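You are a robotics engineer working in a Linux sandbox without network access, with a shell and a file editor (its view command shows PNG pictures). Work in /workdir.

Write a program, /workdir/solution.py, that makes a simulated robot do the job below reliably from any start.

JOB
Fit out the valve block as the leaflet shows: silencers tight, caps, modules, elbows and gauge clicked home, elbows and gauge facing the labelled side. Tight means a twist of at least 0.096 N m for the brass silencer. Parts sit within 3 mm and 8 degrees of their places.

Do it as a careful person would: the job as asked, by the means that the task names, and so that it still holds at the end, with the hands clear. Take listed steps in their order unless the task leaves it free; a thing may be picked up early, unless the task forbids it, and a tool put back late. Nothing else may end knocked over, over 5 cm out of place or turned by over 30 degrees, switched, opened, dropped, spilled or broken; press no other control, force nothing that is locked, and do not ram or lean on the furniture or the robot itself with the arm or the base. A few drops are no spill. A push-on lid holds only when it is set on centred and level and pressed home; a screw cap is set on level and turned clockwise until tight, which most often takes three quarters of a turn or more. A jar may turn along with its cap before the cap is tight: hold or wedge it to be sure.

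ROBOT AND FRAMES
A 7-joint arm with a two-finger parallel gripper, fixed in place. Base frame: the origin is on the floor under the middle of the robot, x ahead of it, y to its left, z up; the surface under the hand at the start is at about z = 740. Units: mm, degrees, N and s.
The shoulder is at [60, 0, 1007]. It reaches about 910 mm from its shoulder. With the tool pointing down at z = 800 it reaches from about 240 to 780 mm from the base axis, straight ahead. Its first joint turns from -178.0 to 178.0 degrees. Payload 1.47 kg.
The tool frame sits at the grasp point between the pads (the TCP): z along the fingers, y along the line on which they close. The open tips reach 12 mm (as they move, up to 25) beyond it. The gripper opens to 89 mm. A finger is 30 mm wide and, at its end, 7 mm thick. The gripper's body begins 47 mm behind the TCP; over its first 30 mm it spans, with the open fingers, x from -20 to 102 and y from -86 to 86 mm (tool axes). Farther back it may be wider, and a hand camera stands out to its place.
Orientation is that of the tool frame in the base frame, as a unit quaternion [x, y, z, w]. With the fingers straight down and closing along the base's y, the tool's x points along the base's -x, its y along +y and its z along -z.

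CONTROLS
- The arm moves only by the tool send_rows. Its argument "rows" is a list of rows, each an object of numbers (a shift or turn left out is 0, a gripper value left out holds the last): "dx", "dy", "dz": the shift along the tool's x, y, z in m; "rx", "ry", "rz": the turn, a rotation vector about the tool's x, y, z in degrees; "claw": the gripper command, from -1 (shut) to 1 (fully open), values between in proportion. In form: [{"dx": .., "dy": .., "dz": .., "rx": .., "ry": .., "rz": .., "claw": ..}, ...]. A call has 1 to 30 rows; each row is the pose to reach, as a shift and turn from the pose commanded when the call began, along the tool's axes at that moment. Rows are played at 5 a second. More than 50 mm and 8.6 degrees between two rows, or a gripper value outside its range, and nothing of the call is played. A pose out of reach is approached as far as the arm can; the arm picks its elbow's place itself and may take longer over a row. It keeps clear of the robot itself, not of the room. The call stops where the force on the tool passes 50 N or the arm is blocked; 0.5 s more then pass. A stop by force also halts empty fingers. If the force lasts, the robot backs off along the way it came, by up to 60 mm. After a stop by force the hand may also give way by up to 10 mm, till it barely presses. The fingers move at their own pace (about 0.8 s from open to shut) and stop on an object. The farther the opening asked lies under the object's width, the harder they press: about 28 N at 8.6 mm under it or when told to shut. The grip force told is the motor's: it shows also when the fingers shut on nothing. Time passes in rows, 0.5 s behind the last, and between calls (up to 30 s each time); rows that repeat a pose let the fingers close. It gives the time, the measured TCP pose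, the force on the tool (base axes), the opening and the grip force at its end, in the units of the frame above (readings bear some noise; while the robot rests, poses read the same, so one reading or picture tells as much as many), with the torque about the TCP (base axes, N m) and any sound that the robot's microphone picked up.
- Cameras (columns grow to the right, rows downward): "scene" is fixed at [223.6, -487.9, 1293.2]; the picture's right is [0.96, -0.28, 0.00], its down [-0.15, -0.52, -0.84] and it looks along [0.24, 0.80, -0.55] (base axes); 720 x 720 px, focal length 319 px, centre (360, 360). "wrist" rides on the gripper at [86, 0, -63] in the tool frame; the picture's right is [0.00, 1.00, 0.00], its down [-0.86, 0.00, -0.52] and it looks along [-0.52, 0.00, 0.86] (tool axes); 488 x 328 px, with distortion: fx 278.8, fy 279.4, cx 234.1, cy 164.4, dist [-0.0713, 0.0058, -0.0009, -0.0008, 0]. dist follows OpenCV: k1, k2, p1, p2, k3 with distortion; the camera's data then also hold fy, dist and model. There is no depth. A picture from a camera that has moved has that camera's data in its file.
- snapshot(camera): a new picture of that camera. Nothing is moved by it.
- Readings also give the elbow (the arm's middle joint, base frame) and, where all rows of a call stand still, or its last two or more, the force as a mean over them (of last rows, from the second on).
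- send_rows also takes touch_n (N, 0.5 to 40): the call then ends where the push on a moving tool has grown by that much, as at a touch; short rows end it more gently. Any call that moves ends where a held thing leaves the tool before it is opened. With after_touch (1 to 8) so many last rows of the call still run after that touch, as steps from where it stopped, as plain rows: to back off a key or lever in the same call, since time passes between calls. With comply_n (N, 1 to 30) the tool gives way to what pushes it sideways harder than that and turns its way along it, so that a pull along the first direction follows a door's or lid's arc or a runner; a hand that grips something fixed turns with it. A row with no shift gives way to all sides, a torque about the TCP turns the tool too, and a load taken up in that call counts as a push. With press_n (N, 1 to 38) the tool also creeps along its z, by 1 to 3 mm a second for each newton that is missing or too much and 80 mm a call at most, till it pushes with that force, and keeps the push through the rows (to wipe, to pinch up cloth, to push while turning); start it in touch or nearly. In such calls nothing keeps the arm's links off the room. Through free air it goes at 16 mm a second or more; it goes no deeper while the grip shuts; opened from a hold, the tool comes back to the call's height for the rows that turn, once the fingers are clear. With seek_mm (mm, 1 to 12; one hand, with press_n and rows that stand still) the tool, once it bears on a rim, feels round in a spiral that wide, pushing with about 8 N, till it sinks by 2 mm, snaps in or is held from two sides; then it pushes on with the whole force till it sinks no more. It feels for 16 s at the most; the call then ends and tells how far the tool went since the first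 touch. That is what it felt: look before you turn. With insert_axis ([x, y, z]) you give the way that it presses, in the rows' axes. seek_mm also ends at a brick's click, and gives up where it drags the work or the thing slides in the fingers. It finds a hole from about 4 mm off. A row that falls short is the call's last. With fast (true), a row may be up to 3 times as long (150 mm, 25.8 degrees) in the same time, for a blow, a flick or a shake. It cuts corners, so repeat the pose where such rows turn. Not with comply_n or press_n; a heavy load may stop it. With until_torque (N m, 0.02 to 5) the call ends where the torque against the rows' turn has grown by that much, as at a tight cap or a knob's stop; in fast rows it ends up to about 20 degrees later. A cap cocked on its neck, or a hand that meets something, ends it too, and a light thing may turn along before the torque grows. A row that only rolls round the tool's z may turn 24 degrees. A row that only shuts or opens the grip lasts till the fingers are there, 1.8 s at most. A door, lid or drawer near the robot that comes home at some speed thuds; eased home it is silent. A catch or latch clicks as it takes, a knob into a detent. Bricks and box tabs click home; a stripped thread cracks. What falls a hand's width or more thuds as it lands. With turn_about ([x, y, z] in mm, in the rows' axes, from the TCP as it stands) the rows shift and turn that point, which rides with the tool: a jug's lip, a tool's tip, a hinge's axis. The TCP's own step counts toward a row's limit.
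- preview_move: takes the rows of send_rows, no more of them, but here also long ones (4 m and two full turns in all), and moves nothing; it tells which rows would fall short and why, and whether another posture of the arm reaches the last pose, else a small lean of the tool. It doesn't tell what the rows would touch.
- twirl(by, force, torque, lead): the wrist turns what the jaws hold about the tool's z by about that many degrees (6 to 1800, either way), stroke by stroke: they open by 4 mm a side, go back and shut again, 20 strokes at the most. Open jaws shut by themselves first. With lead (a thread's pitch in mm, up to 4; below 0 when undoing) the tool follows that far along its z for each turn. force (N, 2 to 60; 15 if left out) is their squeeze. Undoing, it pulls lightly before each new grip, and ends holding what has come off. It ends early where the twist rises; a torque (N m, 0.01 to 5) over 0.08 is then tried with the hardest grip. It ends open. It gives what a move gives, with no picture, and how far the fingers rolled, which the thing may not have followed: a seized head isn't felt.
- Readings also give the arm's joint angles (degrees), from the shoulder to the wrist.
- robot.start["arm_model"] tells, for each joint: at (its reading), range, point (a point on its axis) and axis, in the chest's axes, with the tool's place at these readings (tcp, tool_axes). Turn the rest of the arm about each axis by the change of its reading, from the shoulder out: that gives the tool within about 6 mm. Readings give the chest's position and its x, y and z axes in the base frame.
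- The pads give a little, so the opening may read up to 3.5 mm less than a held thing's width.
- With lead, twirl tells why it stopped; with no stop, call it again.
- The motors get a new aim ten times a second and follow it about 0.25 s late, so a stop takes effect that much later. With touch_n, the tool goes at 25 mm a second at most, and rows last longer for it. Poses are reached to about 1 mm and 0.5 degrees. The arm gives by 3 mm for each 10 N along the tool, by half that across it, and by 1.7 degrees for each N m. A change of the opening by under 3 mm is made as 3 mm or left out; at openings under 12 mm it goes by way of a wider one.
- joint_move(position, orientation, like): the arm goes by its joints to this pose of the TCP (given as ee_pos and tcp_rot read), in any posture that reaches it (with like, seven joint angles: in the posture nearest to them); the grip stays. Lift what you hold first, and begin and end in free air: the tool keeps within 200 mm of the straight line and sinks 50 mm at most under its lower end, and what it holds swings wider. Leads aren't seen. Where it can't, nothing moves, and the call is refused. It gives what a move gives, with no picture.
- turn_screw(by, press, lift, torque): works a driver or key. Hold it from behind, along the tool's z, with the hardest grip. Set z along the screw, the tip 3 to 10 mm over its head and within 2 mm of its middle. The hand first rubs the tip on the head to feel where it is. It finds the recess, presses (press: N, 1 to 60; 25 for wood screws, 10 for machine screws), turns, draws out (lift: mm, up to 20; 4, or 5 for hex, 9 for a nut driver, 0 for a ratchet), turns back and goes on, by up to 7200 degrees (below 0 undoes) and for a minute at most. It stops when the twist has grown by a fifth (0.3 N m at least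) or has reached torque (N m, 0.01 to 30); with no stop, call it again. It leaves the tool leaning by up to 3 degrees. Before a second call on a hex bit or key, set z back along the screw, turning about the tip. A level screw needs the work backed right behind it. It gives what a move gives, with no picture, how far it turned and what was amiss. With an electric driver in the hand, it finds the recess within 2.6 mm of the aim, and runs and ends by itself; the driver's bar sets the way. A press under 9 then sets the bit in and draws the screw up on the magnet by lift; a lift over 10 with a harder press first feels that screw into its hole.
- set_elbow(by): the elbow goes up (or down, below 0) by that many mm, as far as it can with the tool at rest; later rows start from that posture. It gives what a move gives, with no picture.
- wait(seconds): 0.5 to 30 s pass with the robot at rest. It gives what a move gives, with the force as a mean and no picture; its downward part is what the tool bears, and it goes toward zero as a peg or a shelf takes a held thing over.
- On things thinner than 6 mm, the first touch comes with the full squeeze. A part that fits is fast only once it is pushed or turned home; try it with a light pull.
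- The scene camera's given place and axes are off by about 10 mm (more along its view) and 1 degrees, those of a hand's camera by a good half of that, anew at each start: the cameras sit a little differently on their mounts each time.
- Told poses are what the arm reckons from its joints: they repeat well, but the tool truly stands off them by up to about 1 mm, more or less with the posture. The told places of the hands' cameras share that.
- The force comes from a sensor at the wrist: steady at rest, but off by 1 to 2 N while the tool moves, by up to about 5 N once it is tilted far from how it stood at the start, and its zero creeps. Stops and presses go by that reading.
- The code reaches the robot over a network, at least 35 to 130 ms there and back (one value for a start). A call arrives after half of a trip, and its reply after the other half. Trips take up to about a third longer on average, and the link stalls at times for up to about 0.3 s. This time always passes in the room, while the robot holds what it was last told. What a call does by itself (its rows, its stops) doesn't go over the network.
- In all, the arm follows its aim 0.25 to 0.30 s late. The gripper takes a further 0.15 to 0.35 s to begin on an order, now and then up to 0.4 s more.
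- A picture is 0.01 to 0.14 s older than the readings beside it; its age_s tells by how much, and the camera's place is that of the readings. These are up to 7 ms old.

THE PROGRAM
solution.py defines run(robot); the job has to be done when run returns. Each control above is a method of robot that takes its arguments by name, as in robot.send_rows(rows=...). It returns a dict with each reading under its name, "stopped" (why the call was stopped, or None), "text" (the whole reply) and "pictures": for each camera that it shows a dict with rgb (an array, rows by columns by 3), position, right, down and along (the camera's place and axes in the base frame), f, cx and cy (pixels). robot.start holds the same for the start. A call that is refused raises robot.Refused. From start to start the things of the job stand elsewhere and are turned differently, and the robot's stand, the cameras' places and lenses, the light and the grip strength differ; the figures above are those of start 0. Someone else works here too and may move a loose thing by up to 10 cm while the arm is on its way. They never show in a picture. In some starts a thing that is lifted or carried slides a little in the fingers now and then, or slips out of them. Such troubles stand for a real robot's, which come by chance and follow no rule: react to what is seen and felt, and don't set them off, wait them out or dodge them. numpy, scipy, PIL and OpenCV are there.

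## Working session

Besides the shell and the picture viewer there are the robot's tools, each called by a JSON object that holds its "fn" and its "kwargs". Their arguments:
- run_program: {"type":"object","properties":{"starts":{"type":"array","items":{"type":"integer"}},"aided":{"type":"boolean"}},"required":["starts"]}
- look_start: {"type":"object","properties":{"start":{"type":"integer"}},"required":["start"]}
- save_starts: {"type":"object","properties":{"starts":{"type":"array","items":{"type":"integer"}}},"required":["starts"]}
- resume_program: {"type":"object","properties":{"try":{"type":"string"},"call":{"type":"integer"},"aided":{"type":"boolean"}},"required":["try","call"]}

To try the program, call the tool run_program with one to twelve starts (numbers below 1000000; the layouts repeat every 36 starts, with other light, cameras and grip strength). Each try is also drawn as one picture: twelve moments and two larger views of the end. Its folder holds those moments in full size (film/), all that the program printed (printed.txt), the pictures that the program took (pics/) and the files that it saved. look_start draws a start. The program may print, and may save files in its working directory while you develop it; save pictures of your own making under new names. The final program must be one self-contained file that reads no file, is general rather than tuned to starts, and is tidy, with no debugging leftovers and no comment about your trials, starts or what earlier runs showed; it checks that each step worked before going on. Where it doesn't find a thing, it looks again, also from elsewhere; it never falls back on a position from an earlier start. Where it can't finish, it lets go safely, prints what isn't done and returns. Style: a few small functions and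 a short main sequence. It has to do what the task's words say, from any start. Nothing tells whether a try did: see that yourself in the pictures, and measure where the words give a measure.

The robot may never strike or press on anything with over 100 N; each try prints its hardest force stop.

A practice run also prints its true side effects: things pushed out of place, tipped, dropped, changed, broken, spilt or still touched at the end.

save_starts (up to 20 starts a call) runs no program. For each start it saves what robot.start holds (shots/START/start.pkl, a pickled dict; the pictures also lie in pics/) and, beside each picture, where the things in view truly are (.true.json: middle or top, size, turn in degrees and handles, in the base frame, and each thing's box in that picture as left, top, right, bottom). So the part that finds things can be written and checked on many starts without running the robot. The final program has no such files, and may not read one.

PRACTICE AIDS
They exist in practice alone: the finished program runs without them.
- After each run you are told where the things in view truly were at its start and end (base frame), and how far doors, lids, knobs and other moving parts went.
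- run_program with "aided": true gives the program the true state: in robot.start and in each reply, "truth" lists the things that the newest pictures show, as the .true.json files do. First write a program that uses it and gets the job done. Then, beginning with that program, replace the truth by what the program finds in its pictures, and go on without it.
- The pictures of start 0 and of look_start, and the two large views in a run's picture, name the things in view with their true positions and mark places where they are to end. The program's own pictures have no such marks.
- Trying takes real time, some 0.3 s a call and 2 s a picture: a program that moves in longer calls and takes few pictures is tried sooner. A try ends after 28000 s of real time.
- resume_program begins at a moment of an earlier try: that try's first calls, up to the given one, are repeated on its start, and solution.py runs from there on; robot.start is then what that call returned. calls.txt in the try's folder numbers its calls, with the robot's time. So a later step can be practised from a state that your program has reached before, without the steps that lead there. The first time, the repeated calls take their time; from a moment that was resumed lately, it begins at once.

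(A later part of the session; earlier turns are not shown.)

```bash
cd /workdir && cat src/c_*.py src/d_*.py
```

```text
# ---------------------------------------------------------------- pictures

COLOURS = ("", "red", "gold", "black", "blue", "grey", "white")
COLOUR_WEIGHTS = np.array([0, 1, 1, 1, 4, 0.4, 0.5])
SLOPES = 8
CANVAS = (540, 360)


def ramp(value, zero, one):
    return np.clip((value - zero) / (one - zero), 0, 1)


def colour_maps(light):
    """How well each pixel shows each of COLOURS; light is 1 on the bare table."""
    r, g, b = light.transpose(2, 0, 1)
    redder, yellower, bluer = (r - g) / (r + g + 0.2), (g - b) / (g + b + 0.2), (b - r) / (b + r + 0.2)
    blue = ramp(bluer, 0.1, 0.24)
    gold = ramp(np.minimum(1.6 * yellower, -bluer), 0.07, 0.2)
    return [0 * r, ramp(redder - np.maximum(yellower, 0) / 2, 0.12, 0.3), gold,
            ramp(light.max(2), 0.6, 0.44) * (1 - gold), blue, ramp(bluer, 0.005, 0.04), ramp(light.min(2), 0.42, 0.6)]


def edge_maps(tone):
    """How well each pixel shows an edge whose normal has each of SLOPES directions."""
    du, dv = (cv2.Sobel(tone, cv2.CV_32F, *order, scale=1 / 8) for order in ((1, 0), (0, 1)))
    uu, uv, vv = (du * du).sum(2), (du * dv).sum(2), (dv * dv).sum(2)
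    maps = []
    for angle in np.arange(SLOPES) * 2 * np.pi / SLOPES:
        excess = np.sqrt(np.maximum((uu - vv) * float(np.cos(angle)) + 2 * uv * float(np.sin(angle)), 0))
        maps.append(excess / (excess + 0.03))
    return maps


class Picture:
    """A picture of the wrist camera, without distortion, with maps of its colours and edges."""

    def __init__(self, shot, tool, opening, mount):
        self.told = pose(shot["position"], np.transpose([shot["right"], shot["down"], shot["along"]]))
        self.tool, self.camera = tool, self.told @ mount
        lens = np.array([[shot["f"], 0, shot["cx"]], [0, shot["fy"], shot["cy"]], [0, 0, 1]])
        self.lens = lens + [[0, 0, 20], [0, 0, 14], [0, 0, 0]]
        u, v = cv2.initUndistortRectifyMap(lens, np.array(shot["dist"], float), None, self.lens, CANVAS, cv2.CV_32F)
        self.rgb = cv2.remap(shot["rgb"], u, v, cv2.INTER_CUBIC, borderMode=cv2.BORDER_REPLICATE)
        rows, columns = shot["rgb"].shape[:2]
        fingers = self.mask([apply(tool, points) for points in finger_boxes(opening)[:4]], 3)
        self.valid = (u > 1) & (v > 1) & (u < columns - 2) & (v < rows - 2) & ~fingers
        self.valid[[0, -1]] = self.valid[:, [0, -1]] = False
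        light = cv2.GaussianBlur(self.rgb.astype(np.float32), (0, 0), 0.7)
        light /= self._white(light[self.valid][::7])
        self.tone = np.sqrt(light + 0.06)
        self.maps = np.dstack(colour_maps(light) + edge_maps(self.tone))
        self.maps[~self.valid] = 0.45

    @staticmethod
    def _white(pixels):
        """The colour of the table: the usual one among the pixels without much colour."""
        plain = (np.ptp(pixels, axis=1) < 0.25 * pixels.max(1)) & (pixels.max(1) > 55)
        return np.median(pixels[plain] if plain.any() else pixels, axis=0)

    @property
    def eye(self):
        return self.camera[:3, 3]

    def project(self, points):
        seen = apply(inv(self.camera), points) @ self.lens.T
        return np.clip(seen[..., :2] / np.maximum(seen[..., 2:], 1), -5000, 5000)

    def onto(self, pixel, height):
        """The point at this height that the pixel shows."""
        ray = self.camera[:3, :3] @ np.linalg.solve(self.lens, np.r_[pixel, 1])
        return self.eye + ray * (height - self.eye[2]) / min(ray[2], -1e-3)

    def scale(self, point):
        """Pixels per mm at the point."""
        return self.lens[0, 0] / max(apply(inv(self.camera), point)[2], 1)

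    def shows(self, pixels):
        u, v = np.clip(np.rint(pixels).astype(int), 0, np.subtract(CANVAS, 1)).T
        return self.valid[v, u]

    def mask(self, solids, margin):
        """The pixels that these convex solids cover."""
        covered = np.zeros(CANVAS[::-1], np.uint8)
        for points in solids:
            if apply(inv(self.camera), points)[:, 2].max() > 0:
                cv2.fillConvexPoly(covered, cv2.convexHull(np.rint(self.project(points)).astype(np.int32)), 1)
        return cv2.dilate(covered, np.ones((2 * margin + 1,) * 2)) > 0

    def plan_view(self, image, frame, size):
        """The image as it lies on a plane, of which frame takes a cell (column, row, 0) to the base frame."""
        warp = self.lens @ (inv(self.camera) @ frame)[:3, [0, 1, 3]]
        return cv2.warpPerspective(image, warp, (size, size), flags=cv2.INTER_LINEAR | cv2.WARP_INVERSE_MAP)


# ---------------------------------------------------------------- shapes in pictures

def cues(picture, shape, T):
    """What the shape at T should look like: rows of point, index of a map and weight in mm squared."""
    eye = apply(inv(T), picture.eye)
    spots, colours, facing = shape.seen_faces(eye)
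    points, stretch = shape.seen_edges(eye)
    along = picture.project(apply(T, points + stretch)) - picture.project(apply(T, points))
    slope = np.rint(np.arctan2(along[:, 0], -along[:, 1]) / np.pi * SLOPES).astype(int) % SLOPES
    index = np.array([COLOURS.index(colour) for colour in colours], int)
    length = np.linalg.norm(along, axis=1) / picture.scale(apply(T, shape.centre))
    return (apply(T, np.vstack([spots, points])), np.r_[index, len(COLOURS) + slope],
            np.r_[facing * COLOUR_WEIGHTS[index] * shape.spot_area, 8 * length])


@dataclass
class Match:
    """How a shape at a pose agrees with a picture."""
    evidence: float             # grows with all that agrees, shrinks with all that doesn't
    colour: float               # these three are shares, from 0 to 1
    outline: float
    visible: float


def match(picture, shape, T, cover=()):
    """Compares the shape at T with the picture, where none of the covering (shape, pose) pairs hides it."""
    points, index, weights = cues(picture, shape, T)
    pixels = picture.project(points)
    seen = picture.shows(pixels)
    for other, place in cover:
        seen &= ~other.hides(apply(inv(place), points), apply(inv(place), picture.eye))
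    u, v = np.rint(pixels[seen]).astype(int).T
    values, edge, used = picture.maps[v, u, index[seen]], index[seen] >= len(COLOURS), weights[seen]
    colour, outline = ((values * used)[part].sum() / (used[part].sum() + 1e-6) for part in (~edge, edge))
    return Match((values - 0.45) @ used, colour, outline, used.sum() / (weights.sum() + 1e-6))


def slid(picture, shape, T, reach, steps_each_way=7):
    """The best level shift of T within reach (mm), as evidence and pose."""
    points, index, weights = cues(picture, shape, T)
    middle = apply(T, shape.centre)
    span = int(reach * picture.scale(middle)) + 1
    steps = np.arange(-span, span + 1, max(1, span // steps_each_way))
    du, dv = (grid.reshape(-1, 1) for grid in np.meshgrid(steps, steps))
    u, v = np.rint(picture.project(points)).astype(int).T
    values = picture.maps[np.clip(v + dv, 0, CANVAS[1] - 1), np.clip(u + du, 0, CANVAS[0] - 1), index]
    evidence = (values - 0.45) @ weights
    best = evidence.argmax()
    moved = picture.onto(picture.project(middle) + (du[best, 0], dv[best, 0]), middle[2])
    return evidence[best], pose(moved - middle) @ T


def edge_pairs(picture, shape, T, reach):
    """Pairs the shape's edges with the picture's, within reach (pixels): points, pixels, normals, weights."""
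    points, stretch = shape.seen_edges(apply(inv(T), picture.eye))
    pixels = picture.project(apply(T, points))
    along = picture.project(apply(T, points + stretch)) - pixels
    normals = unit(along) @ [[0, 1], [-1, 0]]
    steps = np.arange(-reach - 0.5, reach + 0.6, 0.25)
    lines = np.float32(np.vstack([pixels[:, None] + normals[:, None] * steps[:, None], np.zeros((1, len(steps), 2))]))
    tones = cv2.remap(picture.tone, lines[..., 0], lines[..., 1], cv2.INTER_CUBIC)[:-1]
    contrast, steps = np.linalg.norm(tones[:, 4:] - tones[:, :-4], axis=2), steps[2:-2]
    best = (contrast * np.exp(-(steps / reach) ** 2)).argmax(1)
    peak = contrast[np.arange(len(best)), best]
    found = pixels + normals * steps[best, None]
    good = (peak > 0.02) & (best > 0) & (best < len(steps) - 1) & picture.shows(found) & picture.shows(pixels)
    weights = np.linalg.norm(along, axis=1) * np.minimum(peak / 0.1, 1)
    return points[good], found[good], normals[good], weights[good]


def misses(picture, T, pairs):
    """By how many pixels each paired edge point of a shape at T misses its edge."""
    points, pixels, normals, _ = pairs
    return ((picture.project(apply(T, points)) - pixels) * normals).sum(1)


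def solve(errors, start, spread, weights, softness):
    """The parameters, known to about spread around 0, that make the errors small; outliers count little."""
    x = np.array(start, float)
    for _ in range(3):
        now = errors(x)
        slopes = np.array([errors(x + 0.01 * step) - now for step in np.eye(len(x))]).T / 0.01
        trust = slopes.T * weights / (1 + (now / softness) ** 2) / 4
        x -= np.linalg.solve(trust @ slopes + np.diag(spread ** -2.0), trust @ now + x / spread ** 2)
    return x


LEVEL = np.array([20, 20, 0.01, 0.01, 0.01, 20])
FREE = np.array([20, 20, 3, 3, 3, 20])


def fitted(pictures, shape, T, spread=LEVEL, reaches=(4, 3, 2, 2)):
    """T, moved so that the shape's edges lie on the pictures' edges; spread tells how free each axis is."""
    moved, x = partial(nudged_about, T, shape.centre), np.zeros(6)
    for reach in reaches:
        pairs = [edge_pairs(picture, shape, moved(x), reach) for picture in pictures]
        x = solve(lambda x: np.concatenate([misses(p, moved(x), q) for p, q in zip(pictures, pairs)]),
                  x, spread, np.concatenate([q[3] for q in pairs]), reach / 4)
    return moved(x)


def guesses(picture, kind, pixel, ground, count=3):
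    """The likeliest poses of a part of this kind that shows its colour at the pixel."""
    found = []
    for number, (up, rest) in enumerate(zip(kind.ups, kind.rests)):
        full_turn = 360 // kind.symmetry if abs(up[2]) == 1 else 360
        for yaw in range(0, full_turn, 12):
            T = turn(Z, yaw) @ rest
            spot = apply(T, kind.mark)
            T = pose(picture.onto(pixel, ground + spot[2]) - spot) @ T
            evidence, T = slid(picture, kind.shape, T, 0.45 * kind.shape.radius)
            found.append((evidence * (0.85 if number else 1), T, number, yaw))
    found.sort(key=lambda guess: -guess[0])
    chosen = []
    for guess in found:
        if all(guess[2] != other[2] or 30 < abs(guess[3] - other[3]) < 330 for other in chosen):
            chosen.append(guess)
    return [guess[1] for guess in chosen[:count]]


def leanings(pictures, shape, poses, count=4):
    """The likeliest poses of a shape that lies about so, but higher or propped up on one side."""
    tilts = [np.zeros(3)] + [angle * turn(Z, yaw)[:3, 0] for angle in (14, 28) for yaw in range(0, 360, 45)]
    found = []
    for T, tilt in itertools.product(poses, tilts):
        T = nudged_about(T, shape.centre, np.r_[0, 0, 3, tilt])
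        evidence, places = zip(*(slid(picture, shape, T, 9) for picture in pictures))
        sights = [unit(apply(place, shape.centre) - picture.eye) for picture, place in zip(pictures, places)]
        across = [np.eye(3) - np.outer(sight, sight) for sight in sights]
        crossing = np.linalg.lstsq(np.vstack(across), np.concatenate([a @ p.eye for a, p in zip(across, pictures)]), rcond=None)[0]
        found.append((sum(evidence), pose(crossing - apply(T, shape.centre)) @ T))
    return [T for _, T in sorted(found, key=lambda guess: -guess[0])[:count]]


def edge_field(shape, yaw, cell, half):
    """The shape's level edges as seen from above, as cosine and sine of twice their normals' angles."""
    points, stretch = shape.seen_edges(1e5 * Z)
    points, stretch = points[points[:, 2] < 1], stretch[points[:, 2] < 1]
    columns, rows = (np.rint(apply(turn(Z, yaw), points)[:, :2] / cell).astype(int) + half).T
    angles = 2 * (np.arctan2(stretch[:, 0], -stretch[:, 1]) + np.radians(yaw))
    field = np.zeros((2 * half + 1, 2 * half + 1, 2), np.float32)
    np.add.at(field, (rows, columns), np.c_[np.cos(angles), np.sin(angles)] * np.linalg.norm(stretch, axis=1)[:, None])
    return field


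def block_peak(picture, height):
    """Where the block's top, were it at this height, agrees best with the picture: agreement and pose."""
    cell, size, half = 2, 450, 88
    frame = pose(picture.onto(picture.lens[:2, 2], height) - (cell * size / 2, cell * size / 2, 0), cell * np.eye(3))
    angles = np.arange(SLOPES) * 2 * np.pi / SLOPES
    field = np.dstack(edge_maps(picture.plan_view(picture.tone, frame, size))) @ np.c_[np.cos(angles), np.sin(angles)]
    field[picture.plan_view(np.float32(picture.valid), frame, size) < 0.99] = 0
    field = cv2.GaussianBlur(np.float32(field), (0, 0), 0.8)
    peaks = []
    for yaw in np.arange(-180, 30, 1.5):
        pattern = edge_field(BLOCK_TOP, yaw, cell, half) + 5 * edge_field(PORT_RIMS, yaw, cell, half)
        _, value, _, where = cv2.minMaxLoc(cv2.matchTemplate(field, pattern, cv2.TM_CCORR))
        peaks.append((value, pose(apply(frame, np.r_[np.add(where, half), 0])) @ turn(Z, yaw)))
    return max(peaks, key=lambda peak: peak[0])


def sighting(picture, guess):
    """The picture, the block's pose in it and its paired edges; None where its ports don't show near the guess."""
    T = fitted([picture], BLOCK_TOP, guess, np.array([20, 20, 10, 2, 2, 5]), (5, 4, 3, 2, 2))
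    ports = match(picture, PORT_RIMS, T)
    return (picture, T, edge_pairs(picture, BLOCK_TOP, T, 2)) if ports.outline > 0.66 and ports.visible > 0.4 else None


def spot_block(picture):
    """Searches the whole picture for the block."""
    peaks = [block_peak(picture, TABLE + BLOCK_HEIGHT + error) for error in (-20, -10, 0, 10, 20)]
    return sighting(picture, max(peaks, key=lambda peak: peak[0])[1])


def calibrated(sightings):
    """The camera's mount and the block's pose that explain all sightings."""
    pictures, poses, pairs = zip(*sightings)
    level = pose((*poses[0][:2, 3], TABLE + BLOCK_HEIGHT)) @ turn(Z, heading(poses[0][:3, 0]))

    def errors(x):
        for picture in pictures:
            picture.camera = picture.told @ nudged(np.eye(4), x[:6])
        return np.concatenate([misses(p, nudged(level, x[6:]), q) for p, q in zip(pictures, pairs)])

    x, spread = np.zeros(12), np.array([4, 4, 8, 0.4, 0.4, 0.4, 50, 50, 1, 0.01, 0.01, 5])
    for softness in (20, 3, 0.7):
        x = solve(errors, x, spread, np.concatenate([q[3] for q in pairs]), softness)
    return nudged(np.eye(4), x[:6]), nudged(level, x[6:])


def spot_leaflet(picture, block):
    """The leaflet's pose behind the block, or None where it doesn't show."""
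    tried = [block @ pose((x, y, -BLOCK_HEIGHT)) @ turn(Z, yaw)
             for x in (-120, -40, 40, 120) for y in (190, 260) for yaw in np.arange(-21, 22, 1.5)]
    found = sorted((slid(picture, LEAFLET, T, 45, 15) for T in tried), key=lambda guess: -guess[0])
    T = max((fitted([picture], LEAFLET, T) for _, T in found[:12]), key=lambda T: match(picture, LEAFLET, T).evidence)
    return T if match(picture, LEAFLET, T).outline > 0.55 else None


# ---------------------------------------------------------------- the arm

WIDE_OPEN = 89
GIVE = 0.3                          # mm for each N along the tool


class Setback(Exception):
    """A step did not go as planned; it may be tried again."""


class Missing(Setback):
    """A thing is nowhere to be found."""


class Arm:
    """The robot's controls in terms of poses, and its kinematics."""

    def __init__(self, robot):
        self.robot = robot
        model, chest = robot.start["arm_model"], np.array(robot.start["chest position"])
        self.zero, self.limits = np.array(model["at"]), np.array(model["range"], float).T + [[8], [-8]]
        self.limits[0, 3] = 38              # a straighter elbow adds no reach
        self.axes, self.pivots = unit(np.array(model["axis"], float)), np.array(model["point"]) + chest
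        self.home = pose(model["tcp"] + chest, Rotation.from_matrix(np.transpose(model["tool_axes"])).as_matrix())
        self.shoulder = self.pivots[1]
        self.latched = False                # whether the last that was heard of a part was its click
        self._note(robot.start)
        self.aim = self.tool                # the commanded pose, from which rows count

    def _note(self, reply):
        self.tool = pose(reply["ee_pos"], Rotation.from_quat(reply["tcp_rot"]).as_matrix())
        self.joints, self.opening = np.array(reply["joint angles"]), reply["grip_width"]
        self.force, self.reply = np.array(reply.get("mean force", reply["force"])), reply
        for sound in re.findall(r"\b(snap|pop)\b", reply.get("text", "")):
            self.latched = sound == "snap"
        return reply

    def call(self, control, **arguments):
        try:
            return self._note(getattr(self.robot, control)(**arguments))
        except self.robot.Refused as refusal:
            raise Setback(f"{control} was refused: {refusal}")

    def forward(self, joints):
        """The tool's pose at these joint angles, with a point and the direction of each joint's axis."""
        R, shift, pivots, axes = np.eye(3), np.zeros(3), [], []
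        for axis, pivot, angle in zip(self.axes, self.pivots, np.radians(joints - self.zero)):
            pivots.append(R @ pivot + shift)
            axes.append(R @ axis)
            R = R @ cv2.Rodrigues(axis * angle)[0]
            shift = pivots[-1] - R @ pivot
        return pose(shift, R) @ self.home, np.array(pivots), np.array(axes)

    def posture(self, target, near=None):
        """Joint angles for the tool's pose, elbow up and clear of their limits, or None."""
        if near is None:
            bearing = heading(target[:3, 3] - self.shoulder)
            roll = (bearing - heading(target[:3, 1]) + 90) % 360 - 180
            near = np.array([bearing, 15, 0, 105, 0, 60, np.clip(roll, -160, 160)])
        joints, ease = near, np.array([1, 1, 0.15, 1, 1, 1, 1])
        for _ in range(30):
            tool, pivots, axes = self.forward(joints)
            error = np.r_[(target - tool)[:3, 3] / 300, cv2.Rodrigues(target[:3, :3] @ tool[:3, :3].T)[0].ravel()]
            if np.abs(error).max() < 1e-3:
                return joints
            slopes = np.r_[np.cross(axes, tool[:3, 3] - pivots).T / 300, axes.T] * ease
            step = ease * (slopes.T @ np.linalg.solve(slopes @ slopes.T + 1e-3 * np.eye(6), error))
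            step *= min(1, 0.5 / np.abs(step).max())
            joints = np.clip(joints + np.degrees(step), *self.limits)
        return None

    def link_points(self, joints):
        """Points round the forearm and the wrist."""
        pivots = self.forward(joints)[1]
        line = np.vstack([np.linspace(pivots[3], pivots[5], 8), np.linspace(pivots[5], pivots[6], 3)])
        return (line[:, None] + 55 * np.vstack([np.eye(3), -np.eye(3)])).reshape(-1, 3)

    def swing(self, goal):
        """Goes straight in joint angles, in stretches that are short enough to keep to that line."""
        start = self.joints
        count = int((np.abs(goal - start) / (40, 30, 40, 40, 50, 40, 120)).max()) + 1
        for joints in np.linspace(start, goal, count + 1)[1:]:
            tool = self.forward(joints)[0]
            stopped = self.call("joint_move", position=tool[:3, 3].tolist(), like=joints.tolist(),
                                orientation=Rotation.from_matrix(tool[:3, :3]).as_quat().tolist())["stopped"]
            self.aim = self.tool if stopped else tool
            if stopped:
                raise Setback(f"the arm was stopped on its way: {stopped}")

    def glide(self, target, pace=15, **options):
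        """Goes straight to the tool's pose, by pace mm in a row; tells whether a touch that was asked for ended it."""
        start, way = self.aim, inv(self.aim) @ target
        length = np.linalg.norm(way[:3, 3])
        count = int(max(length / pace, np.linalg.norm(rotvec(way)) / 6)) + 1
        step = np.r_[way[:3, 3], rotvec(way)] / count
        for done in range(0, count, 30):
            rows = np.outer(range(1, min(30, count - done) + 1), step)
            names = ("dx", "dy", "dz", "rx", "ry", "rz")
            stopped = self.call("send_rows", rows=[dict(zip(names, (row / (1e3, 1e3, 1e3, 1, 1, 1)).tolist())) for row in rows],
                                **options)["stopped"]
            self.aim = self.aim @ nudged(np.eye(4), rows[-1])
            if stopped and "as much as was asked" in stopped:
                share = apply(inv(start), self.tool[:3, 3]) @ way[:3, 3] / length ** 2
                self.aim = start @ nudged(np.eye(4), share * count * step)
                return True
            if stopped or "out of reach" in self.reply["text"]:
                self.aim = self.tool
                raise Setback(f"the arm was stopped: {stopped or 'out of reach'}")
        return False

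    def shift(self, by, pace=15, **options):
        return self.glide(pose(by) @ self.aim, pace, **options)

    def push(self, depth, force):
        """Pushes straight down, yielding to side loads, until it has sunk by the depth, bears the force or hears a click."""
        free, floor, latched = self.force, self.tool[2, 3] - depth, self.latched
        for _ in range(int(depth + force / 2) + 3):
            load = self.force - free
            self.shift(np.r_[GIVE / 2 * load[:2], -1.3])
            if self.latched > latched or self.tool[2, 3] < floor or (self.force - free)[2] > force:
                break
        self.glide(pose(self.tool[:3, 3], self.aim[:3, :3]))

    def lower(self, height, force):
        """Goes straight down to this height of the TCP; tells whether it got there with less than the force."""
        while self.shift((height - self.aim[2, 3]) * Z, 1.5, touch_n=4):
            touched = self.tool[2, 3]
            if touched < height + 1.5:
                break
            self.push(2, force)
            if self.tool[2, 3] > touched - 1.5:
                return False
        return True

    def confined(self):
        """Whether what the hand holds is kept from moving along the line on which the fingers close."""
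        middle, free, across = self.aim, self.force, unit(self.aim[:3, 1] * (1, 1, 0))
        resistance = 0
        for side in (across, -across):
            self.glide(pose(2.2 * side) @ middle, 1.5)
            resistance += (free - self.force) @ side
        self.glide(middle, 1.5)
        return resistance > 3

    def grip(self, opening):
        self.call("send_rows", rows=[{"claw": float(np.clip(2 * opening / WIDE_OPEN - 1, -1, 1))}])
```

```bash
cd /workdir && cat src/e_*.py src/f_*.py
```

```text
# ---------------------------------------------------------------- what is known of the bench

MAP_SIZE = 2000
MAP = pose((-600, -1000, 0))        # takes a cell of a map to the base frame
BOARD_HEIGHT = 15


@dataclass(eq=False)
class Part:
    kind: Kind
    pose: np.ndarray
    sharpness: float = 0            # pixels per mm in the picture that its pose is from
    seated: bool = False
    trouble: int = 0                # how often it was tried in vain

    @property
    def centre(self):
        return apply(self.pose, self.kind.shape.centre)

    @property
    def solids(self):
        return [apply(self.pose, points) for points in self.kind.shape.solids]


class Relief:
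    """The height of everything over the table, cell by cell, widened by a margin."""

    def __init__(self, ground, solids, margin):
        self.heights = ground.copy()
        for points in solids:
            outline = cv2.convexHull(self.cells(points).astype(np.int32))
            column, row, width, depth = cv2.boundingRect(outline)
            patch = np.zeros((depth, width), np.float32)
            cv2.fillConvexPoly(patch, outline - (column, row), float(points[:, 2].max()))
            under = self.heights[row:row + depth, column:column + width]
            np.maximum(under, patch, out=under)
        self.heights = cv2.dilate(self.heights, np.ones((2 * margin + 1,) * 2))

    @staticmethod
    def cells(points):
        return np.clip(np.rint(points[..., :2] - MAP[:2, 3]).astype(int), 0, MAP_SIZE - 1)

    def at(self, points):
        cells = self.cells(points)
        return self.heights[cells[..., 1], cells[..., 0]]

    def clearance(self, points):
        """By how much the lowest of the points stands over what is under it."""
        return (points[..., 2] - self.at(points)).min(-1)


class Bench:
    """The block, the leaflet, the fitting board and the parts, as far as they were seen."""

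    def __init__(self, shoulder):
        self.block = self.leaflet = None
        self.column = rod(80, TABLE, shoulder[2] + 20, at=(*shoulder[:2], 0))
        self.board = np.zeros((MAP_SIZE, MAP_SIZE), bool)
        self.parts = []

    @property
    def table(self):
        return TABLE if self.block is None else self.block[2, 3] - BLOCK_HEIGHT

    def loose(self):
        return [part for part in self.parts if not part.seated]

    def fixtures(self):
        """Shape and pose of all that stays where it is."""
        things = [(BLOCK, self.block), (LEAFLET, self.leaflet)]
        return ([(shape, T) for shape, T in things if T is not None]
                + [(part.kind.shape, part.pose) for part in self.parts if part.seated])

    def relief(self, margin, without=None):
        if self.leaflet is None:        # it may stand anywhere
            return Relief(np.full(self.board.shape, TABLE + 270, np.float32), [self.column], margin)
        solids = [apply(self.block, points) for points in BLOCK.solids]
        solids += [points for part in self.parts if part is not without for points in part.solids]
        solids += [apply(self.leaflet, points) for points in LEAFLET_STEPS]
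        return Relief(np.float32(self.table + BOARD_HEIGHT * self.board), solids + [self.column], margin)

    def ground(self, picture, pixel):
        """The height of the surface on which a part that shows at this pixel rests."""
        x, y, _ = apply(inv(self.block), picture.onto(pixel, self.block[2, 3] + 10))
        if abs(x) < 160 and abs(y) < 55:
            return self.block[2, 3]
        column, row = Relief.cells(picture.onto(pixel, self.table + BOARD_HEIGHT + 10))
        return self.table + BOARD_HEIGHT * self.board[row, column]

    def in_work_area(self, point):
        x, y, _ = apply(inv(self.block), point)
        return abs(x) < 635 and -248 < y < 420

    def overlaps(self, part, others):
        """Whether the part reaches well into the block or into one of the others."""
        inner = apply(part.pose, part.kind.shape.faces[:, 0] - 3 * part.kind.shape.faces[:, 1])
        things = [(BLOCK, self.block)] + [(other.kind.shape, other.pose) for other in others]
        return any((shape.distance(apply(inv(T), inner)) < 0).mean() > 0.15 for shape, T in things
                   if np.linalg.norm(apply(T, shape.centre) - part.centre) < shape.radius + part.kind.shape.radius)

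    def cover(self, part):
        """What may hide the part."""
        near = [other for other in self.parts if other is not part and np.linalg.norm(other.centre - part.centre) < 90]
        return [(BLOCK, self.block)] + [(other.kind.shape, other.pose) for other in near]

    def compare(self, picture, part):
        return match(picture, part.kind.shape, part.pose, self.cover(part))

    def take_in(self, picture, known=None):
        """Brings the board and the loose parts, but for a known one, up to date as far as the picture shows them."""
        self._note_board(picture)
        for part in self.loose():
            if part is not known:
                self._follow(picture, part)
        for colour in ("black", "gold", "red", "blue"):
            for pixel in self._blobs(picture, colour):
                self._identify(picture, colour, pixel)

    def _note_board(self, picture):
        fixed = picture.mask([apply(T, points) for shape, T in self.fixtures() for points in shape.solids], 4)
        blue = np.uint8((picture.maps[..., COLOURS.index("blue")] > 0.6) & ~fixed)
        level = pose((0, 0, self.table + BOARD_HEIGHT)) @ MAP
        board = cv2.morphologyEx(picture.plan_view(blue, level, MAP_SIZE), cv2.MORPH_OPEN, np.ones((17, 17)))
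        board = cv2.morphologyEx(board, cv2.MORPH_CLOSE, np.ones((45, 45)))
        seen = picture.plan_view(np.uint8(picture.valid & ~fixed), level, MAP_SIZE)
        near = cv2.circle(np.zeros_like(seen), Relief.cells(picture.eye).tolist(), int(1.3 * (picture.eye[2] - self.table)), 1, -1)
        self.board = np.where(cv2.erode(seen, np.ones((19, 19))) & near, board > 0, self.board)

    def _follow(self, picture, part):
        """Refits a known part, or forgets it if it is no longer there."""
        sharpness, before = picture.scale(part.centre), self.compare(picture, part)
        if before.visible < 0.75 or sharpness < 0.7:
            return
        old = part.pose
        part.pose = fitted([picture], part.kind.shape, slid(picture, part.kind.shape, old, 4)[1])
        if not part.kind.fits(self.compare(picture, part)):
            self.parts.remove(part)
        elif sharpness < 0.8 * part.sharpness and part.kind.fits(before):
            part.pose = old
        else:
            part.sharpness = sharpness

    def _explained(self, picture):
        """The pixels of all that is known, but for the block's top."""
        top = picture.mask([apply(self.block, box(-158, 158, -53, 53, 0, 0))], 0)
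        block = picture.mask([apply(self.block, points) for points in BLOCK.solids], 2) & ~top
        others = [points for part in self.parts for points in part.solids] + [apply(self.leaflet, LEAFLET.corners)]
        return block | picture.mask(others, 4) | ~picture.valid

    def _blobs(self, picture, colour):
        """The middles of the patches of this colour that nothing known explains."""
        least, most = {"black": (300, 9000), "gold": (90, 3000), "red": (60, 2000), "blue": (6, 260)}[colour]
        patches = np.uint8((picture.maps[..., COLOURS.index(colour)] > 0.5) & ~self._explained(picture))
        if colour == "black":
            patches = cv2.morphologyEx(patches, cv2.MORPH_OPEN, np.ones((7, 7)))
        _, _, sizes, middles = cv2.connectedComponentsWithStats(patches)
        for size, pixel in zip(sizes[1:, 4], middles[1:]):
            point = picture.onto(pixel, self.table + 10)
            sharpness = picture.scale(point)
            if sharpness > 0.55 and least < size / sharpness ** 2 < most and self.in_work_area(point):
                yield pixel

    def _identify(self, picture, colour, pixel):
        """Adds the part that best explains a patch of colour, if there is one."""
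        ground = self.ground(picture, pixel)
        found = [Part(kind, fitted([picture], kind.shape, T)) for kind in KINDS if kind.colour == colour
                 for T in guesses(picture, kind, pixel, ground)]
        found = [(self.compare(picture, part), part) for part in found if not self.overlaps(part, self.parts)]
        found = [(agreement.evidence * (0.85 if part.kind.rest_at(part.pose)[0] else 1), agreement, part) for agreement, part in found]
        _, agreement, part = max(found, key=lambda entry: entry[0], default=(0, None, None))
        if part and part.kind.fits(agreement) and agreement.visible > 0.8:
            part.sharpness = picture.scale(part.centre)
            self.parts.append(part)


# ---------------------------------------------------------------- moving about and looking

def camera_pose(point, bearing, slant, distance):
    """A camera that looks at the point, toward this bearing and this far off straight down."""
    axes = (turn(Z, bearing) @ turn(Y, 180 - slant) @ turn(Z, 90))[:3, :3]
    return pose(point - distance * axes[:, 2], axes)


class Worker:
    """The arm and its camera at the bench."""

    def __init__(self, robot):
        self.arm = Arm(robot)
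        self.bench = Bench(self.arm.shoulder)
        self.mount = np.eye(4)
        self.first = Picture(robot.start["pictures"]["wrist"], self.arm.tool, self.arm.opening, self.mount)
        self.told_camera = inv(self.arm.tool) @ self.first.told
        self.held = self.hold = None        # the part in the hand, and its pose in the tool's frame
        self.taken_at = None                # the tool's pose where it took that part
        self.chance = np.random.default_rng(0)

    def photograph(self):
        shot = self.arm.robot.snapshot(camera="wrist")["pictures"]["wrist"]
        return Picture(shot, self.arm.tool, self.arm.opening, self.mount)

    def body(self):
        """Points on the hand and on what it holds, in the tool's frame."""
        points = hand_points(round(self.arm.opening))
        return points if self.held is None else np.vstack([points, apply(self.hold, self.held.kind.shape.corners)])

    def raised(self, tool, relief):
        """The tool's pose, lifted until the hand is well clear of everything."""
        return pose(max(0, 25 - relief.clearance(apply(tool, self.body()))) * Z) @ tool

    def passes(self, corners, relief):
        """Whether the arm keeps clear of everything on the way through these postures."""
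        body, needed = self.body()[::2], -np.inf
        for start, end in zip(corners, corners[1:]):
            for joints in np.linspace(start, end, int(np.abs(end - start).max() / 2.5) + 2):
                room = relief.clearance(np.vstack([apply(self.arm.forward(joints)[0], body), self.arm.link_points(joints)]))
                if room < needed:
                    return False
                needed = min(12, max(needed, room - 2))     # from a tight place, it may not get tighter
        return True

    def travel(self, target):
        """Goes over everything to the target, or to where the hand is just clear above it."""
        arm, relief = self.arm, self.bench.relief(15, self.held)
        over, rise = self.raised(target, relief), self.raised(arm.aim, relief)
        goal = arm.posture(over)
        if goal is None:
            raise Setback("the place is out of reach")
        if rise[2, 3] > arm.tool[2, 3] + 5:
            with suppress(Setback) if self.held is None else nullcontext():
                arm.glide(rise)
        for lean in (0, 4, 8, 15, 25, 40):
            back = lean * np.eye(7)[1]
            route = [arm.joints, arm.joints - back, goal - back, goal] if lean else [arm.joints, goal]
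            if self.passes(route, relief):
                for joints in route[1:]:
                    arm.swing(joints)
                return over
        raise Setback("there is no free way")

    def viewpoint(self, point, bearing, slant, distance):
        """The free and reachable pose of the tool that comes nearest to giving this view."""
        relief, body = self.bench.relief(15, self.held), self.body()
        changes = itertools.product(range(-180, 180, 20), range(-60, 61, 10), (0, 40, 80, 140))
        for swerve, tip, farther in sorted(changes, key=lambda c: abs(c[0]) / 2 + abs(c[1]) + c[2] / 2.5):
            if -25 <= slant + tip <= 60:
                camera = camera_pose(point, bearing + swerve, slant + tip, distance + farther)
                tool = camera @ inv(self.told_camera @ self.mount)
                if relief.clearance(apply(tool, body)) > 25 and self.arm.posture(tool) is not None:
                    yield tool

    def look(self, point, bearing, slant, distance):
        """Takes a picture of the point, from as near as can be to this view."""
        for tool in itertools.islice(self.viewpoint(point, bearing, slant, distance), 0, 12, 3):
            try:
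                self.travel(tool)
            except Setback:
                continue
            self.arm.call("wait", seconds=0.5)
            return self.photograph()
        raise Setback("no view of the place can be had")

    def bearing(self, point):
        return heading(point - self.arm.shoulder)


def high_views(worker):
    """Pictures from high over the bench, all round."""
    yield worker.first
    for radius, bearing in itertools.product((480, 620), (0, 35, -30, 60, -55)):
        point = apply(turn(Z, bearing), radius * X) + (*worker.arm.shoulder[:2], TABLE)
        with suppress(Setback):
            yield worker.look(point, bearing, 20, 450)


def find_block(worker):
    """Finds the block and the leaflet behind it from high above; gives the sighting of the block."""
    bench = worker.bench
    seen = next(filter(None, map(spot_block, high_views(worker))), None)
    if seen is None:
        raise Setback("the block is nowhere to be seen")
    worker.mount, bench.block = calibrated([seen])
    for aside, swerve in ((0, 0), (-100, 20), (100, -20)):
        picture = worker.look(apply(bench.block, np.array([aside, 130, 0])), heading(bench.block[:3, 1]) + swerve, 30, 480)
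        bench.leaflet = spot_leaflet(picture, bench.block)
        if bench.leaflet is not None:
            return seen
    raise Setback("the leaflet is nowhere to be seen")


def calibrate(worker, first):
    """Views the block from several sides, to learn where it is and how the camera sits on the hand."""
    bench, sightings = worker.bench, [first]
    views = ((0, 0, 0, 270), (0, 0, 50, 220), (-90, 20, 25, 190), (-60, 60, -10, 230), (-60, 110, 25, 230),
             (90, -20, 25, 190), (60, -60, -10, 230), (60, -110, 25, 230))
    for x, swerve, slant, distance in views:
        with suppress(Setback):
            picture = worker.look(apply(bench.block, np.array([x, -10, 0])), heading(bench.block[:3, 1]) + swerve, slant, distance)
            sightings += filter(None, [sighting(picture, slid(picture, BLOCK_TOP, bench.block, 16, 14)[1])])
            worker.mount, bench.block = calibrated(sightings)
    if len(sightings) < 5:
        raise Setback("the block's ports show too poorly")


def survey(worker, swerve=0, wanted=None):
    """Looks over all of the bench for loose parts, or until it has one of the wanted kind."""
    bench = worker.bench
    for row, y in enumerate((-200, -30, 140)):
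        for x in (-450, -150, 150, 450)[::(-1) ** row]:
            point = apply(bench.block, np.array([x, y, -BLOCK_HEIGHT]))
            with suppress(Setback):
                bench.take_in(worker.look(point, heading(bench.block[:3, 1]) + swerve, 10, 290))
            if any(part.kind is wanted for part in bench.loose()):
                return


def look_around(worker, point):
    for swerve in (-40, 40):
        worker.bench.take_in(worker.look(point, worker.bearing(point) + swerve, 20, 220))
```

```bash
cd /workdir && cat src/g_*.py src/h_*.py
```

```text
# ---------------------------------------------------------------- choosing a grasp

STEEPEST = 61                       # the tool's greatest lean
PAD_OFFSETS = np.array(list(itertools.product(np.arange(-21, 21.1, 1.5), [0], np.arange(-12, 26, 1.5))))


@dataclass
class Plan:
    cost: float
    pinch: Pinch
    grasp: np.ndarray               # the tool's pose in the part's frame
    opening: float                  # with which the hand comes down
    goal: np.ndarray                # the part's pose when it is let go


def lean(T):
    """By how many degrees a tool's z is off straight down."""
    return np.degrees(np.arccos(np.clip(-T[2, 2], -1, 1)))


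def shortage(room):
    """The cost of so little room under the fingertips."""
    return np.where(room > 1.3, 2 * np.maximum(3 - room, 0), np.inf)


def seat_goals(kind, seat):
    """The poses, with their costs, in which a part may be set into its seat."""
    perch = seat @ pose(kind.perch * Z if kind in PLUGS else (0, 0, 0))
    if kind in (ELBOW, GAUGE):
        return [(abs(yaw) / 10, perch @ turn(Z, yaw)) for yaw in sorted(range(-75, 76, 15), key=abs)]
    return [(0, perch @ turn(Z, yaw)) for yaw in range(0, 360, max(30, 360 // kind.symmetry))]


def straddles(part):
    """Pinches that simply close on a resting part from any side."""
    corners, up = part.kind.shape.corners, part.pose[2, :3]
    pinches = []
    for yaw in range(0, 180, 15):
        closing = turn(Z, yaw)[:3, 0] @ part.pose[:3, :3]
        across = corners @ closing
        ends = [corners[across < across.min() + 1.5].mean(0), corners[across > across.max() - 1.5].mean(0)]
        middle, apart = np.mean(ends, 0), abs((ends[1] - ends[0]) @ np.cross(closing, up))
        if apart < 22:
            pinches.append(Pinch(middle, closing, np.ptp(across), up, 8, apart + 4, sure=False))
    return pinches


class Approach:
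    """A pinch with one direction of the tool, and all the ways in which the pads can lie on the part then."""

    def __init__(self, shape, pinch, roll, flip):
        self.shape, self.pinch, self.axes = shape, pinch, pinch.frame @ turn(Y, roll) @ turn(Z, flip)

    @cached_property
    def origins(self):
        """The TCP in the approach's axes, for each offset of the patch from the pads' tips."""
        return PAD_OFFSETS - tip_reach(self.pinch.width) * Z

    @cached_property
    def costs(self):
        """The less of the patch lies between the pads, the higher; they may not touch what is wider than it."""
        x, _, z = (apply(inv(self.axes) @ self.pinch.frame, self.pinch.patch) - PAD_OFFSETS[:, None]).T
        inside = ramp(np.minimum(15.5 - abs(x), np.minimum(-z, 40 + z)), 0, 3).mean(0)
        corners = apply(inv(self.axes), self.shape.corners)
        x, _, z = (corners[abs(corners[:, 1]) > self.pinch.width / 2 + 0.6] - PAD_OFFSETS[:, None]).T
        blocked = ((abs(x) < 17) & (z < 1.5)).any(0)
        return np.where((inside > 0.2) & ~blocked, 40 * (1 - inside), np.inf) + 0.1 * abs(PAD_OFFSETS[:, 0]) + 0.05 * PAD_OFFSETS[:, 2]

    def grasp(self, index):
        return self.axes @ pose(self.origins[index])

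    def room(self, T, relief, opening):
        """For each offset, the clearance of the fingertips with the part at T."""
        tips = np.vstack([finger_tips(round(self.pinch.width)), finger_tips(round(opening))])
        return relief.clearance(apply(T @ self.axes, self.origins[:, None] + tips))


class Planner:
    """Finds the best grasp with which a part can be taken where it is and let go at one of some goals."""

    def __init__(self, worker, part, whim=0):
        self.arm, self.bench, self.part = worker.arm, worker.bench, part
        self.whim, self.chance = whim, worker.chance        # the greater the whim, the more the choice varies
        self.relief, self.wide = worker.bench.relief(2, part), worker.bench.relief(15)

    def strain(self, tool):
        """The cost of coming down to the tool's pose with a stretched or a folded arm; infinite where it can't."""
        joints = self.arm.posture(tool)
        if joints is None or self.wide.clearance(self.arm.link_points(joints)) < 15:
            return np.inf
        rise = 60 - min(self.wide.clearance(apply(tool, hand_points(50))), 0)
        over = self.arm.posture(pose(rise * Z) @ tool)
        if over is None or abs(over - joints).max() > 60:
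            return np.inf
        return max(0, (60 - over[3]) / 2, joints[3] - 155)

    def free(self, tool, width, opening):
        return all(self.relief.clearance(apply(tool, hand_points(round(w)))) > 1 for w in (width, opening))

    def complete(self, T, approach, openings, goal):
        """The best plan with this approach and goal, or None; openings are pairs of the offsets' costs and an opening."""
        width = approach.pinch.width
        extras = shortage(approach.room(goal, self.relief, width + 8))
        ranked = sorted((costs[i] + extras[i], i, opening) for costs, opening in openings for i in np.argsort(costs + extras)[:4])
        for cost, index, opening in ranked:
            grasp = approach.grasp(index)
            if cost < np.inf and self.free(T @ grasp, width, opening) and self.free(goal @ grasp, width, width + 8):
                cost += self.strain(goal @ grasp) + self.strain(T @ grasp)
                return Plan(cost, approach.pinch, grasp, opening, goal) if cost < np.inf else None
        return None

    def best(self, T, goals, pinches, upright=False):
        """The best plan for the part at T. Goals are pairs of cost and pose; upright asks for a tool that points down there."""
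        pairs = []
        for pinch in pinches:
            if not goals or abs((T @ pinch.frame)[2, 1]) > 0.4:
                continue
            for approach in (Approach(self.part.kind.shape, pinch, roll, flip) for roll in range(0, 360, 5) for flip in (0, 180)):
                first, last = lean(T @ approach.axes), lean(goals[0][1] @ approach.axes)
                if first < STEEPEST and last < (21 if upright else STEEPEST):
                    cost = first / 10 + (2 * last if upright else last / 10) + 15 * (not pinch.sure) + self.whim * self.chance.random()
                    pairs.append((cost, approach))
        best, bound = None, np.inf
        for cost, approach in sorted(pairs, key=lambda pair: pair[0]):
            if cost + approach.costs.min() >= bound:
                continue
            gaps = ((approach.pinch.width + 2 * gap, extra) for gap, extra in ((7, 0), (4, 3), (2.5, 10)))
            openings = [(approach.costs + shortage(approach.room(T, self.relief, width)) + extra, width) for width, extra in gaps]
            least = cost + min(costs.min() for costs, _ in openings)
            if least < bound:
                least += self.strain(T @ approach.grasp(approach.costs.argmin()))
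            for extra, goal in goals:
                if least + extra < bound - 1 and self.arm.posture(goal @ approach.axes) is not None:
                    plan = self.complete(T, approach, openings, goal)
                    if plan and plan.cost + cost + extra < bound:
                        best, bound = plan, plan.cost + cost + extra
        return best and replace(best, cost=bound)

    @cached_property
    def spots(self):
        """Clear patches of the table in easy reach, as pairs of cost and place."""
        bench, part = self.bench, self.part
        grid = itertools.product(range(-400, 401, 20), range(-170, 131, 20), [-BLOCK_HEIGHT])
        spots = apply(bench.block, np.array(list(grid), float))
        radius = np.linalg.norm((spots - self.arm.shoulder)[:, :2], axis=1)
        costs = np.linalg.norm(spots - part.centre, axis=1) / 60 + np.maximum(abs(radius - 460) - 120, 0) / 8
        for margin, price in ((int(part.kind.shape.radius) + 15, np.inf), (55, 4), (75, 2)):
            costs += np.where(bench.relief(margin, part).at(spots) > bench.table + 1, price, 0)
        chosen = []
        for index in np.argsort(costs):
            if costs[index] < np.inf and len(chosen) < 5 and all(np.linalg.norm(spots[index] - spots[i]) > 70 for i in chosen):
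                chosen.append(index)
        return [(costs[index], spots[index]) for index in chosen]

    def table_goals(self, rest):
        return [(cost, pose(spot) @ turn(Z, yaw) @ rest) for cost, spot in self.spots for yaw in range(0, 360, 30)]

    def to_seat(self, T, seat):
        kind = self.part.kind
        return self.best(T, seat_goals(kind, seat), kind.pinches, upright=kind not in PLUGS)

    def stand_up(self, T):
        kind = self.part.kind
        return None if kind in PLUGS or T[2, 2] > 0.8 else self.best(T, self.table_goals(kind.resting(Z)), kind.pinches)

    def detour(self, seat):
        """A plan that sets the part down so that it can be stood up or brought to its seat from there."""
        kind, T = self.part.kind, self.part.pose
        now, up = kind.rest_at(T)
        others = [(rest, kind.pinches) for number, rest in enumerate(kind.rests) if number != now]
        for rest, pinches in [(kind.resting(up), kind.pinches + straddles(self.part))] + others:
            goals = self.table_goals(rest)
            if self.best(T, goals[::5], pinches):
                onward = ((cost, goal, self.to_seat(goal, seat) or self.stand_up(goal)) for cost, goal in goals[::2] + goals[1::2])
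                useful = itertools.islice(((cost + plan.cost, goal) for cost, goal, plan in onward if plan), 5)
                plan = self.best(T, sorted(useful, key=lambda goal: goal[0]), pinches)
                if plan:
                    return plan
        return None

    def aside(self):
        """A plan that sets the part on any free spot."""
        kind, T = self.part.kind, self.part.pose
        goals = [(cost, goal) for cost, goal in self.table_goals(kind.resting(kind.rest_at(T)[1]))
                 if np.linalg.norm((goal - T)[:2, 3]) > 50]
        return self.best(T, goals, kind.pinches + straddles(self.part))


# ---------------------------------------------------------------- taking and putting down

def levelled(kind, T, ground):
    """The pose, set flat on the ground if it all but rests there."""
    up = T[:3, :3] @ kind.rest_at(T)[1]
    flat = nudged_about(T, kind.shape.centre, np.r_[0, 0, 0, np.degrees(np.cross(up, Z))])
    drop = kind.bottom(flat) - ground
    return pose(-drop * Z) @ flat if up[2] > np.cos(np.radians(5)) and drop < 3.5 else T


def evidence(bench, part, pictures):
    return sum(bench.compare(picture, part).evidence for picture in pictures)


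def likeliest(bench, part, poses, pictures):
    """The part in that of these poses, each fitted to the pictures, that agrees best with them."""
    rivals = [replace(part, pose=fitted(pictures, part.kind.shape, T, FREE, (6, 4, 3, 2, 2))) for T in poses]
    return max(rivals, key=lambda rival: evidence(bench, rival, pictures))


def recognised(bench, part, pictures):
    """The part, or another of its colour, in the pose that explains the pictures best."""
    clearest = max(pictures, key=lambda picture: bench.compare(picture, part).visible)
    pixel = clearest.project(apply(part.pose, part.kind.mark))
    ground, found = bench.ground(clearest, pixel), []
    for kind in (kind for kind in KINDS if kind.colour == part.kind.colour):
        poses = [part.pose] * (kind is part.kind) + guesses(clearest, kind, pixel, ground, 4)
        found.append((likeliest(bench, replace(part, kind=kind), poses, pictures), poses))
    flat, poses = max(found, key=lambda entry: evidence(bench, entry[0], pictures))
    propped = likeliest(bench, flat, leanings(pictures, flat.kind.shape, poses), pictures)
    return propped if evidence(bench, propped, pictures) > 1.1 * evidence(bench, flat, pictures) else flat


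def inspect(worker, part):
    """Views the part closely from two sides, and settles what it is and how it lies."""
    bench, kind = worker.bench, part.kind
    pictures = [worker.look(part.centre, worker.bearing(part.centre) + swerve, 35, 170) for swerve in (-45, 45)]
    bench.parts.remove(part)
    seen = recognised(bench, part, pictures)
    agreements = [bench.compare(picture, seen) for picture in pictures]
    if any(map(seen.kind.fits, agreements)) and all(map(seen.kind.may_fit, agreements)) and not bench.overlaps(seen, bench.parts):
        part.kind, part.pose = seen.kind, levelled(seen.kind, seen.pose, bench.table)
        part.sharpness = pictures[0].scale(part.centre)
        bench.parts.append(part)
    for picture in pictures:
        bench.take_in(picture, known=part)
    if part not in bench.parts or part.kind is not kind:
        raise Setback(f"the {kind.name} is not where it was seen")


def check_grip(worker):
    """Looks whether the held part has slid between the pads, as far as that shows: across the line of sight."""
    picture, shape = worker.photograph(), worker.held.kind.shape
    picture.camera = worker.told_camera @ worker.mount
    across = np.cross(unit(apply(worker.hold, shape.centre) - picture.eye), Y)
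    slides = np.arange(-10, 10.1, 0.25)
    evidence = [match(picture, shape, pose(slide * across) @ worker.hold).evidence for slide in slides]
    slide = slides[np.argmax(evidence)]
    worker.hold = pose((slide - np.clip(slide, -2.25, 1.5)) * across) @ worker.hold


def grasp(worker, part, plan):
    """Comes down over the part and closes on it."""
    arm = worker.arm
    if arm.glide(part.pose @ plan.grasp, 3, touch_n=7):
        raise Setback("the fingers met something")
    hold = inv(arm.tool) @ part.pose
    arm.grip(0)
    if abs(arm.opening - plan.pinch.width) > (2.5 if plan.pinch.sure else 0.5 * plan.pinch.width):
        raise Setback(f"the fingers did not close on the {part.kind.name} as planned")
    pinch = hold @ plan.pinch.frame
    squared = nudged(pinch, np.r_[0, -pinch[1, 3], 0, np.degrees(np.cross(pinch[:3, 1], np.sign(pinch[1, 1]) * Y))])
    worker.held, worker.hold, worker.taken_at = part, squared @ inv(plan.pinch.frame), arm.aim


def hover(worker, part, plan):
    worker.arm.grip(plan.opening)
    worker.travel(part.pose @ plan.grasp)
    worker.arm.glide(pose(30 * Z) @ part.pose @ plan.grasp)


def take(worker, part, plan):
    """Takes a loose part with the planned grasp, after a last look from just above it."""
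    hover(worker, part, plan)
    picture, before = worker.photograph(), part.centre
    part.pose = fitted([picture], part.kind.shape, part.pose)
    if not part.kind.may_fit(worker.bench.compare(picture, part)) or np.linalg.norm(part.centre - before) > 3.5:
        raise Setback(f"the {part.kind.name} has moved")
    worker.arm.glide(pose(30 * Z) @ part.pose @ plan.grasp)
    grasp(worker, part, plan)


def carry(worker, plan, height):
    """Brings the held part to this height over its goal; gives the tool's pose that sets it on the goal."""
    worker.travel(pose(height * Z) @ plan.goal @ inv(worker.hold))
    if plan.pinch.sure:
        check_grip(worker)
    tool = plan.goal @ inv(worker.hold)
    worker.arm.glide(pose(height * Z) @ tool)
    return tool


def let_go(worker):
    arm = worker.arm
    if worker.held:
        worker.held.pose, worker.held.sharpness = arm.tool @ worker.hold, 0
    arm.grip(max(arm.opening, 12) + 8)
    worker.held = worker.hold = None
    arm.shift(35 * Z)


def move(worker, part, plan):
    """Takes a loose part and puts it down on the table."""
    take(worker, part, plan)
    tool = carry(worker, plan, 8)
    worker.arm.lower(tool[2, 3] - 3, 5)
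    if worker.arm.tool[2, 3] > tool[2, 3] + 7:
        raise Setback("the place is not free")
    let_go(worker)
    part.pose = levelled(part.kind, part.pose, worker.bench.table)


def make_room(worker, wanted, whim):
    """Sets aside the nearest neighbour of a part that cannot be taken as it should, or else the part itself."""
    def distance(part):
        return np.linalg.norm(part.centre - wanted.centre) or 100

    for part in sorted((part for part in worker.bench.loose() if distance(part) <= 100), key=distance):
        inspect(worker, part)
        plan = Planner(worker, part, whim).aside()
        if plan:
            return move(worker, part, plan)
    raise Setback(f"there is no way to take the {wanted.kind.name}")


def recover(worker):
    """Leaves the hand empty, and looks what lies under it. A loose part that it holds goes back to where it was."""
    arm, bench, part = worker.arm, worker.bench, worker.held
    if part and not part.seated and arm.opening > 8:
        with suppress(Setback):
            worker.travel(worker.taken_at)
        with suppress(Setback):
            arm.lower(worker.taken_at[2, 3], 5)
    if part and arm.opening <= 8:                   # it has slipped out
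        bench.parts.remove(part)
    with suppress(Setback):
        let_go(worker)
    with suppress(Setback):
        look_around(worker, np.r_[arm.tool[:2, 3], bench.table])
```

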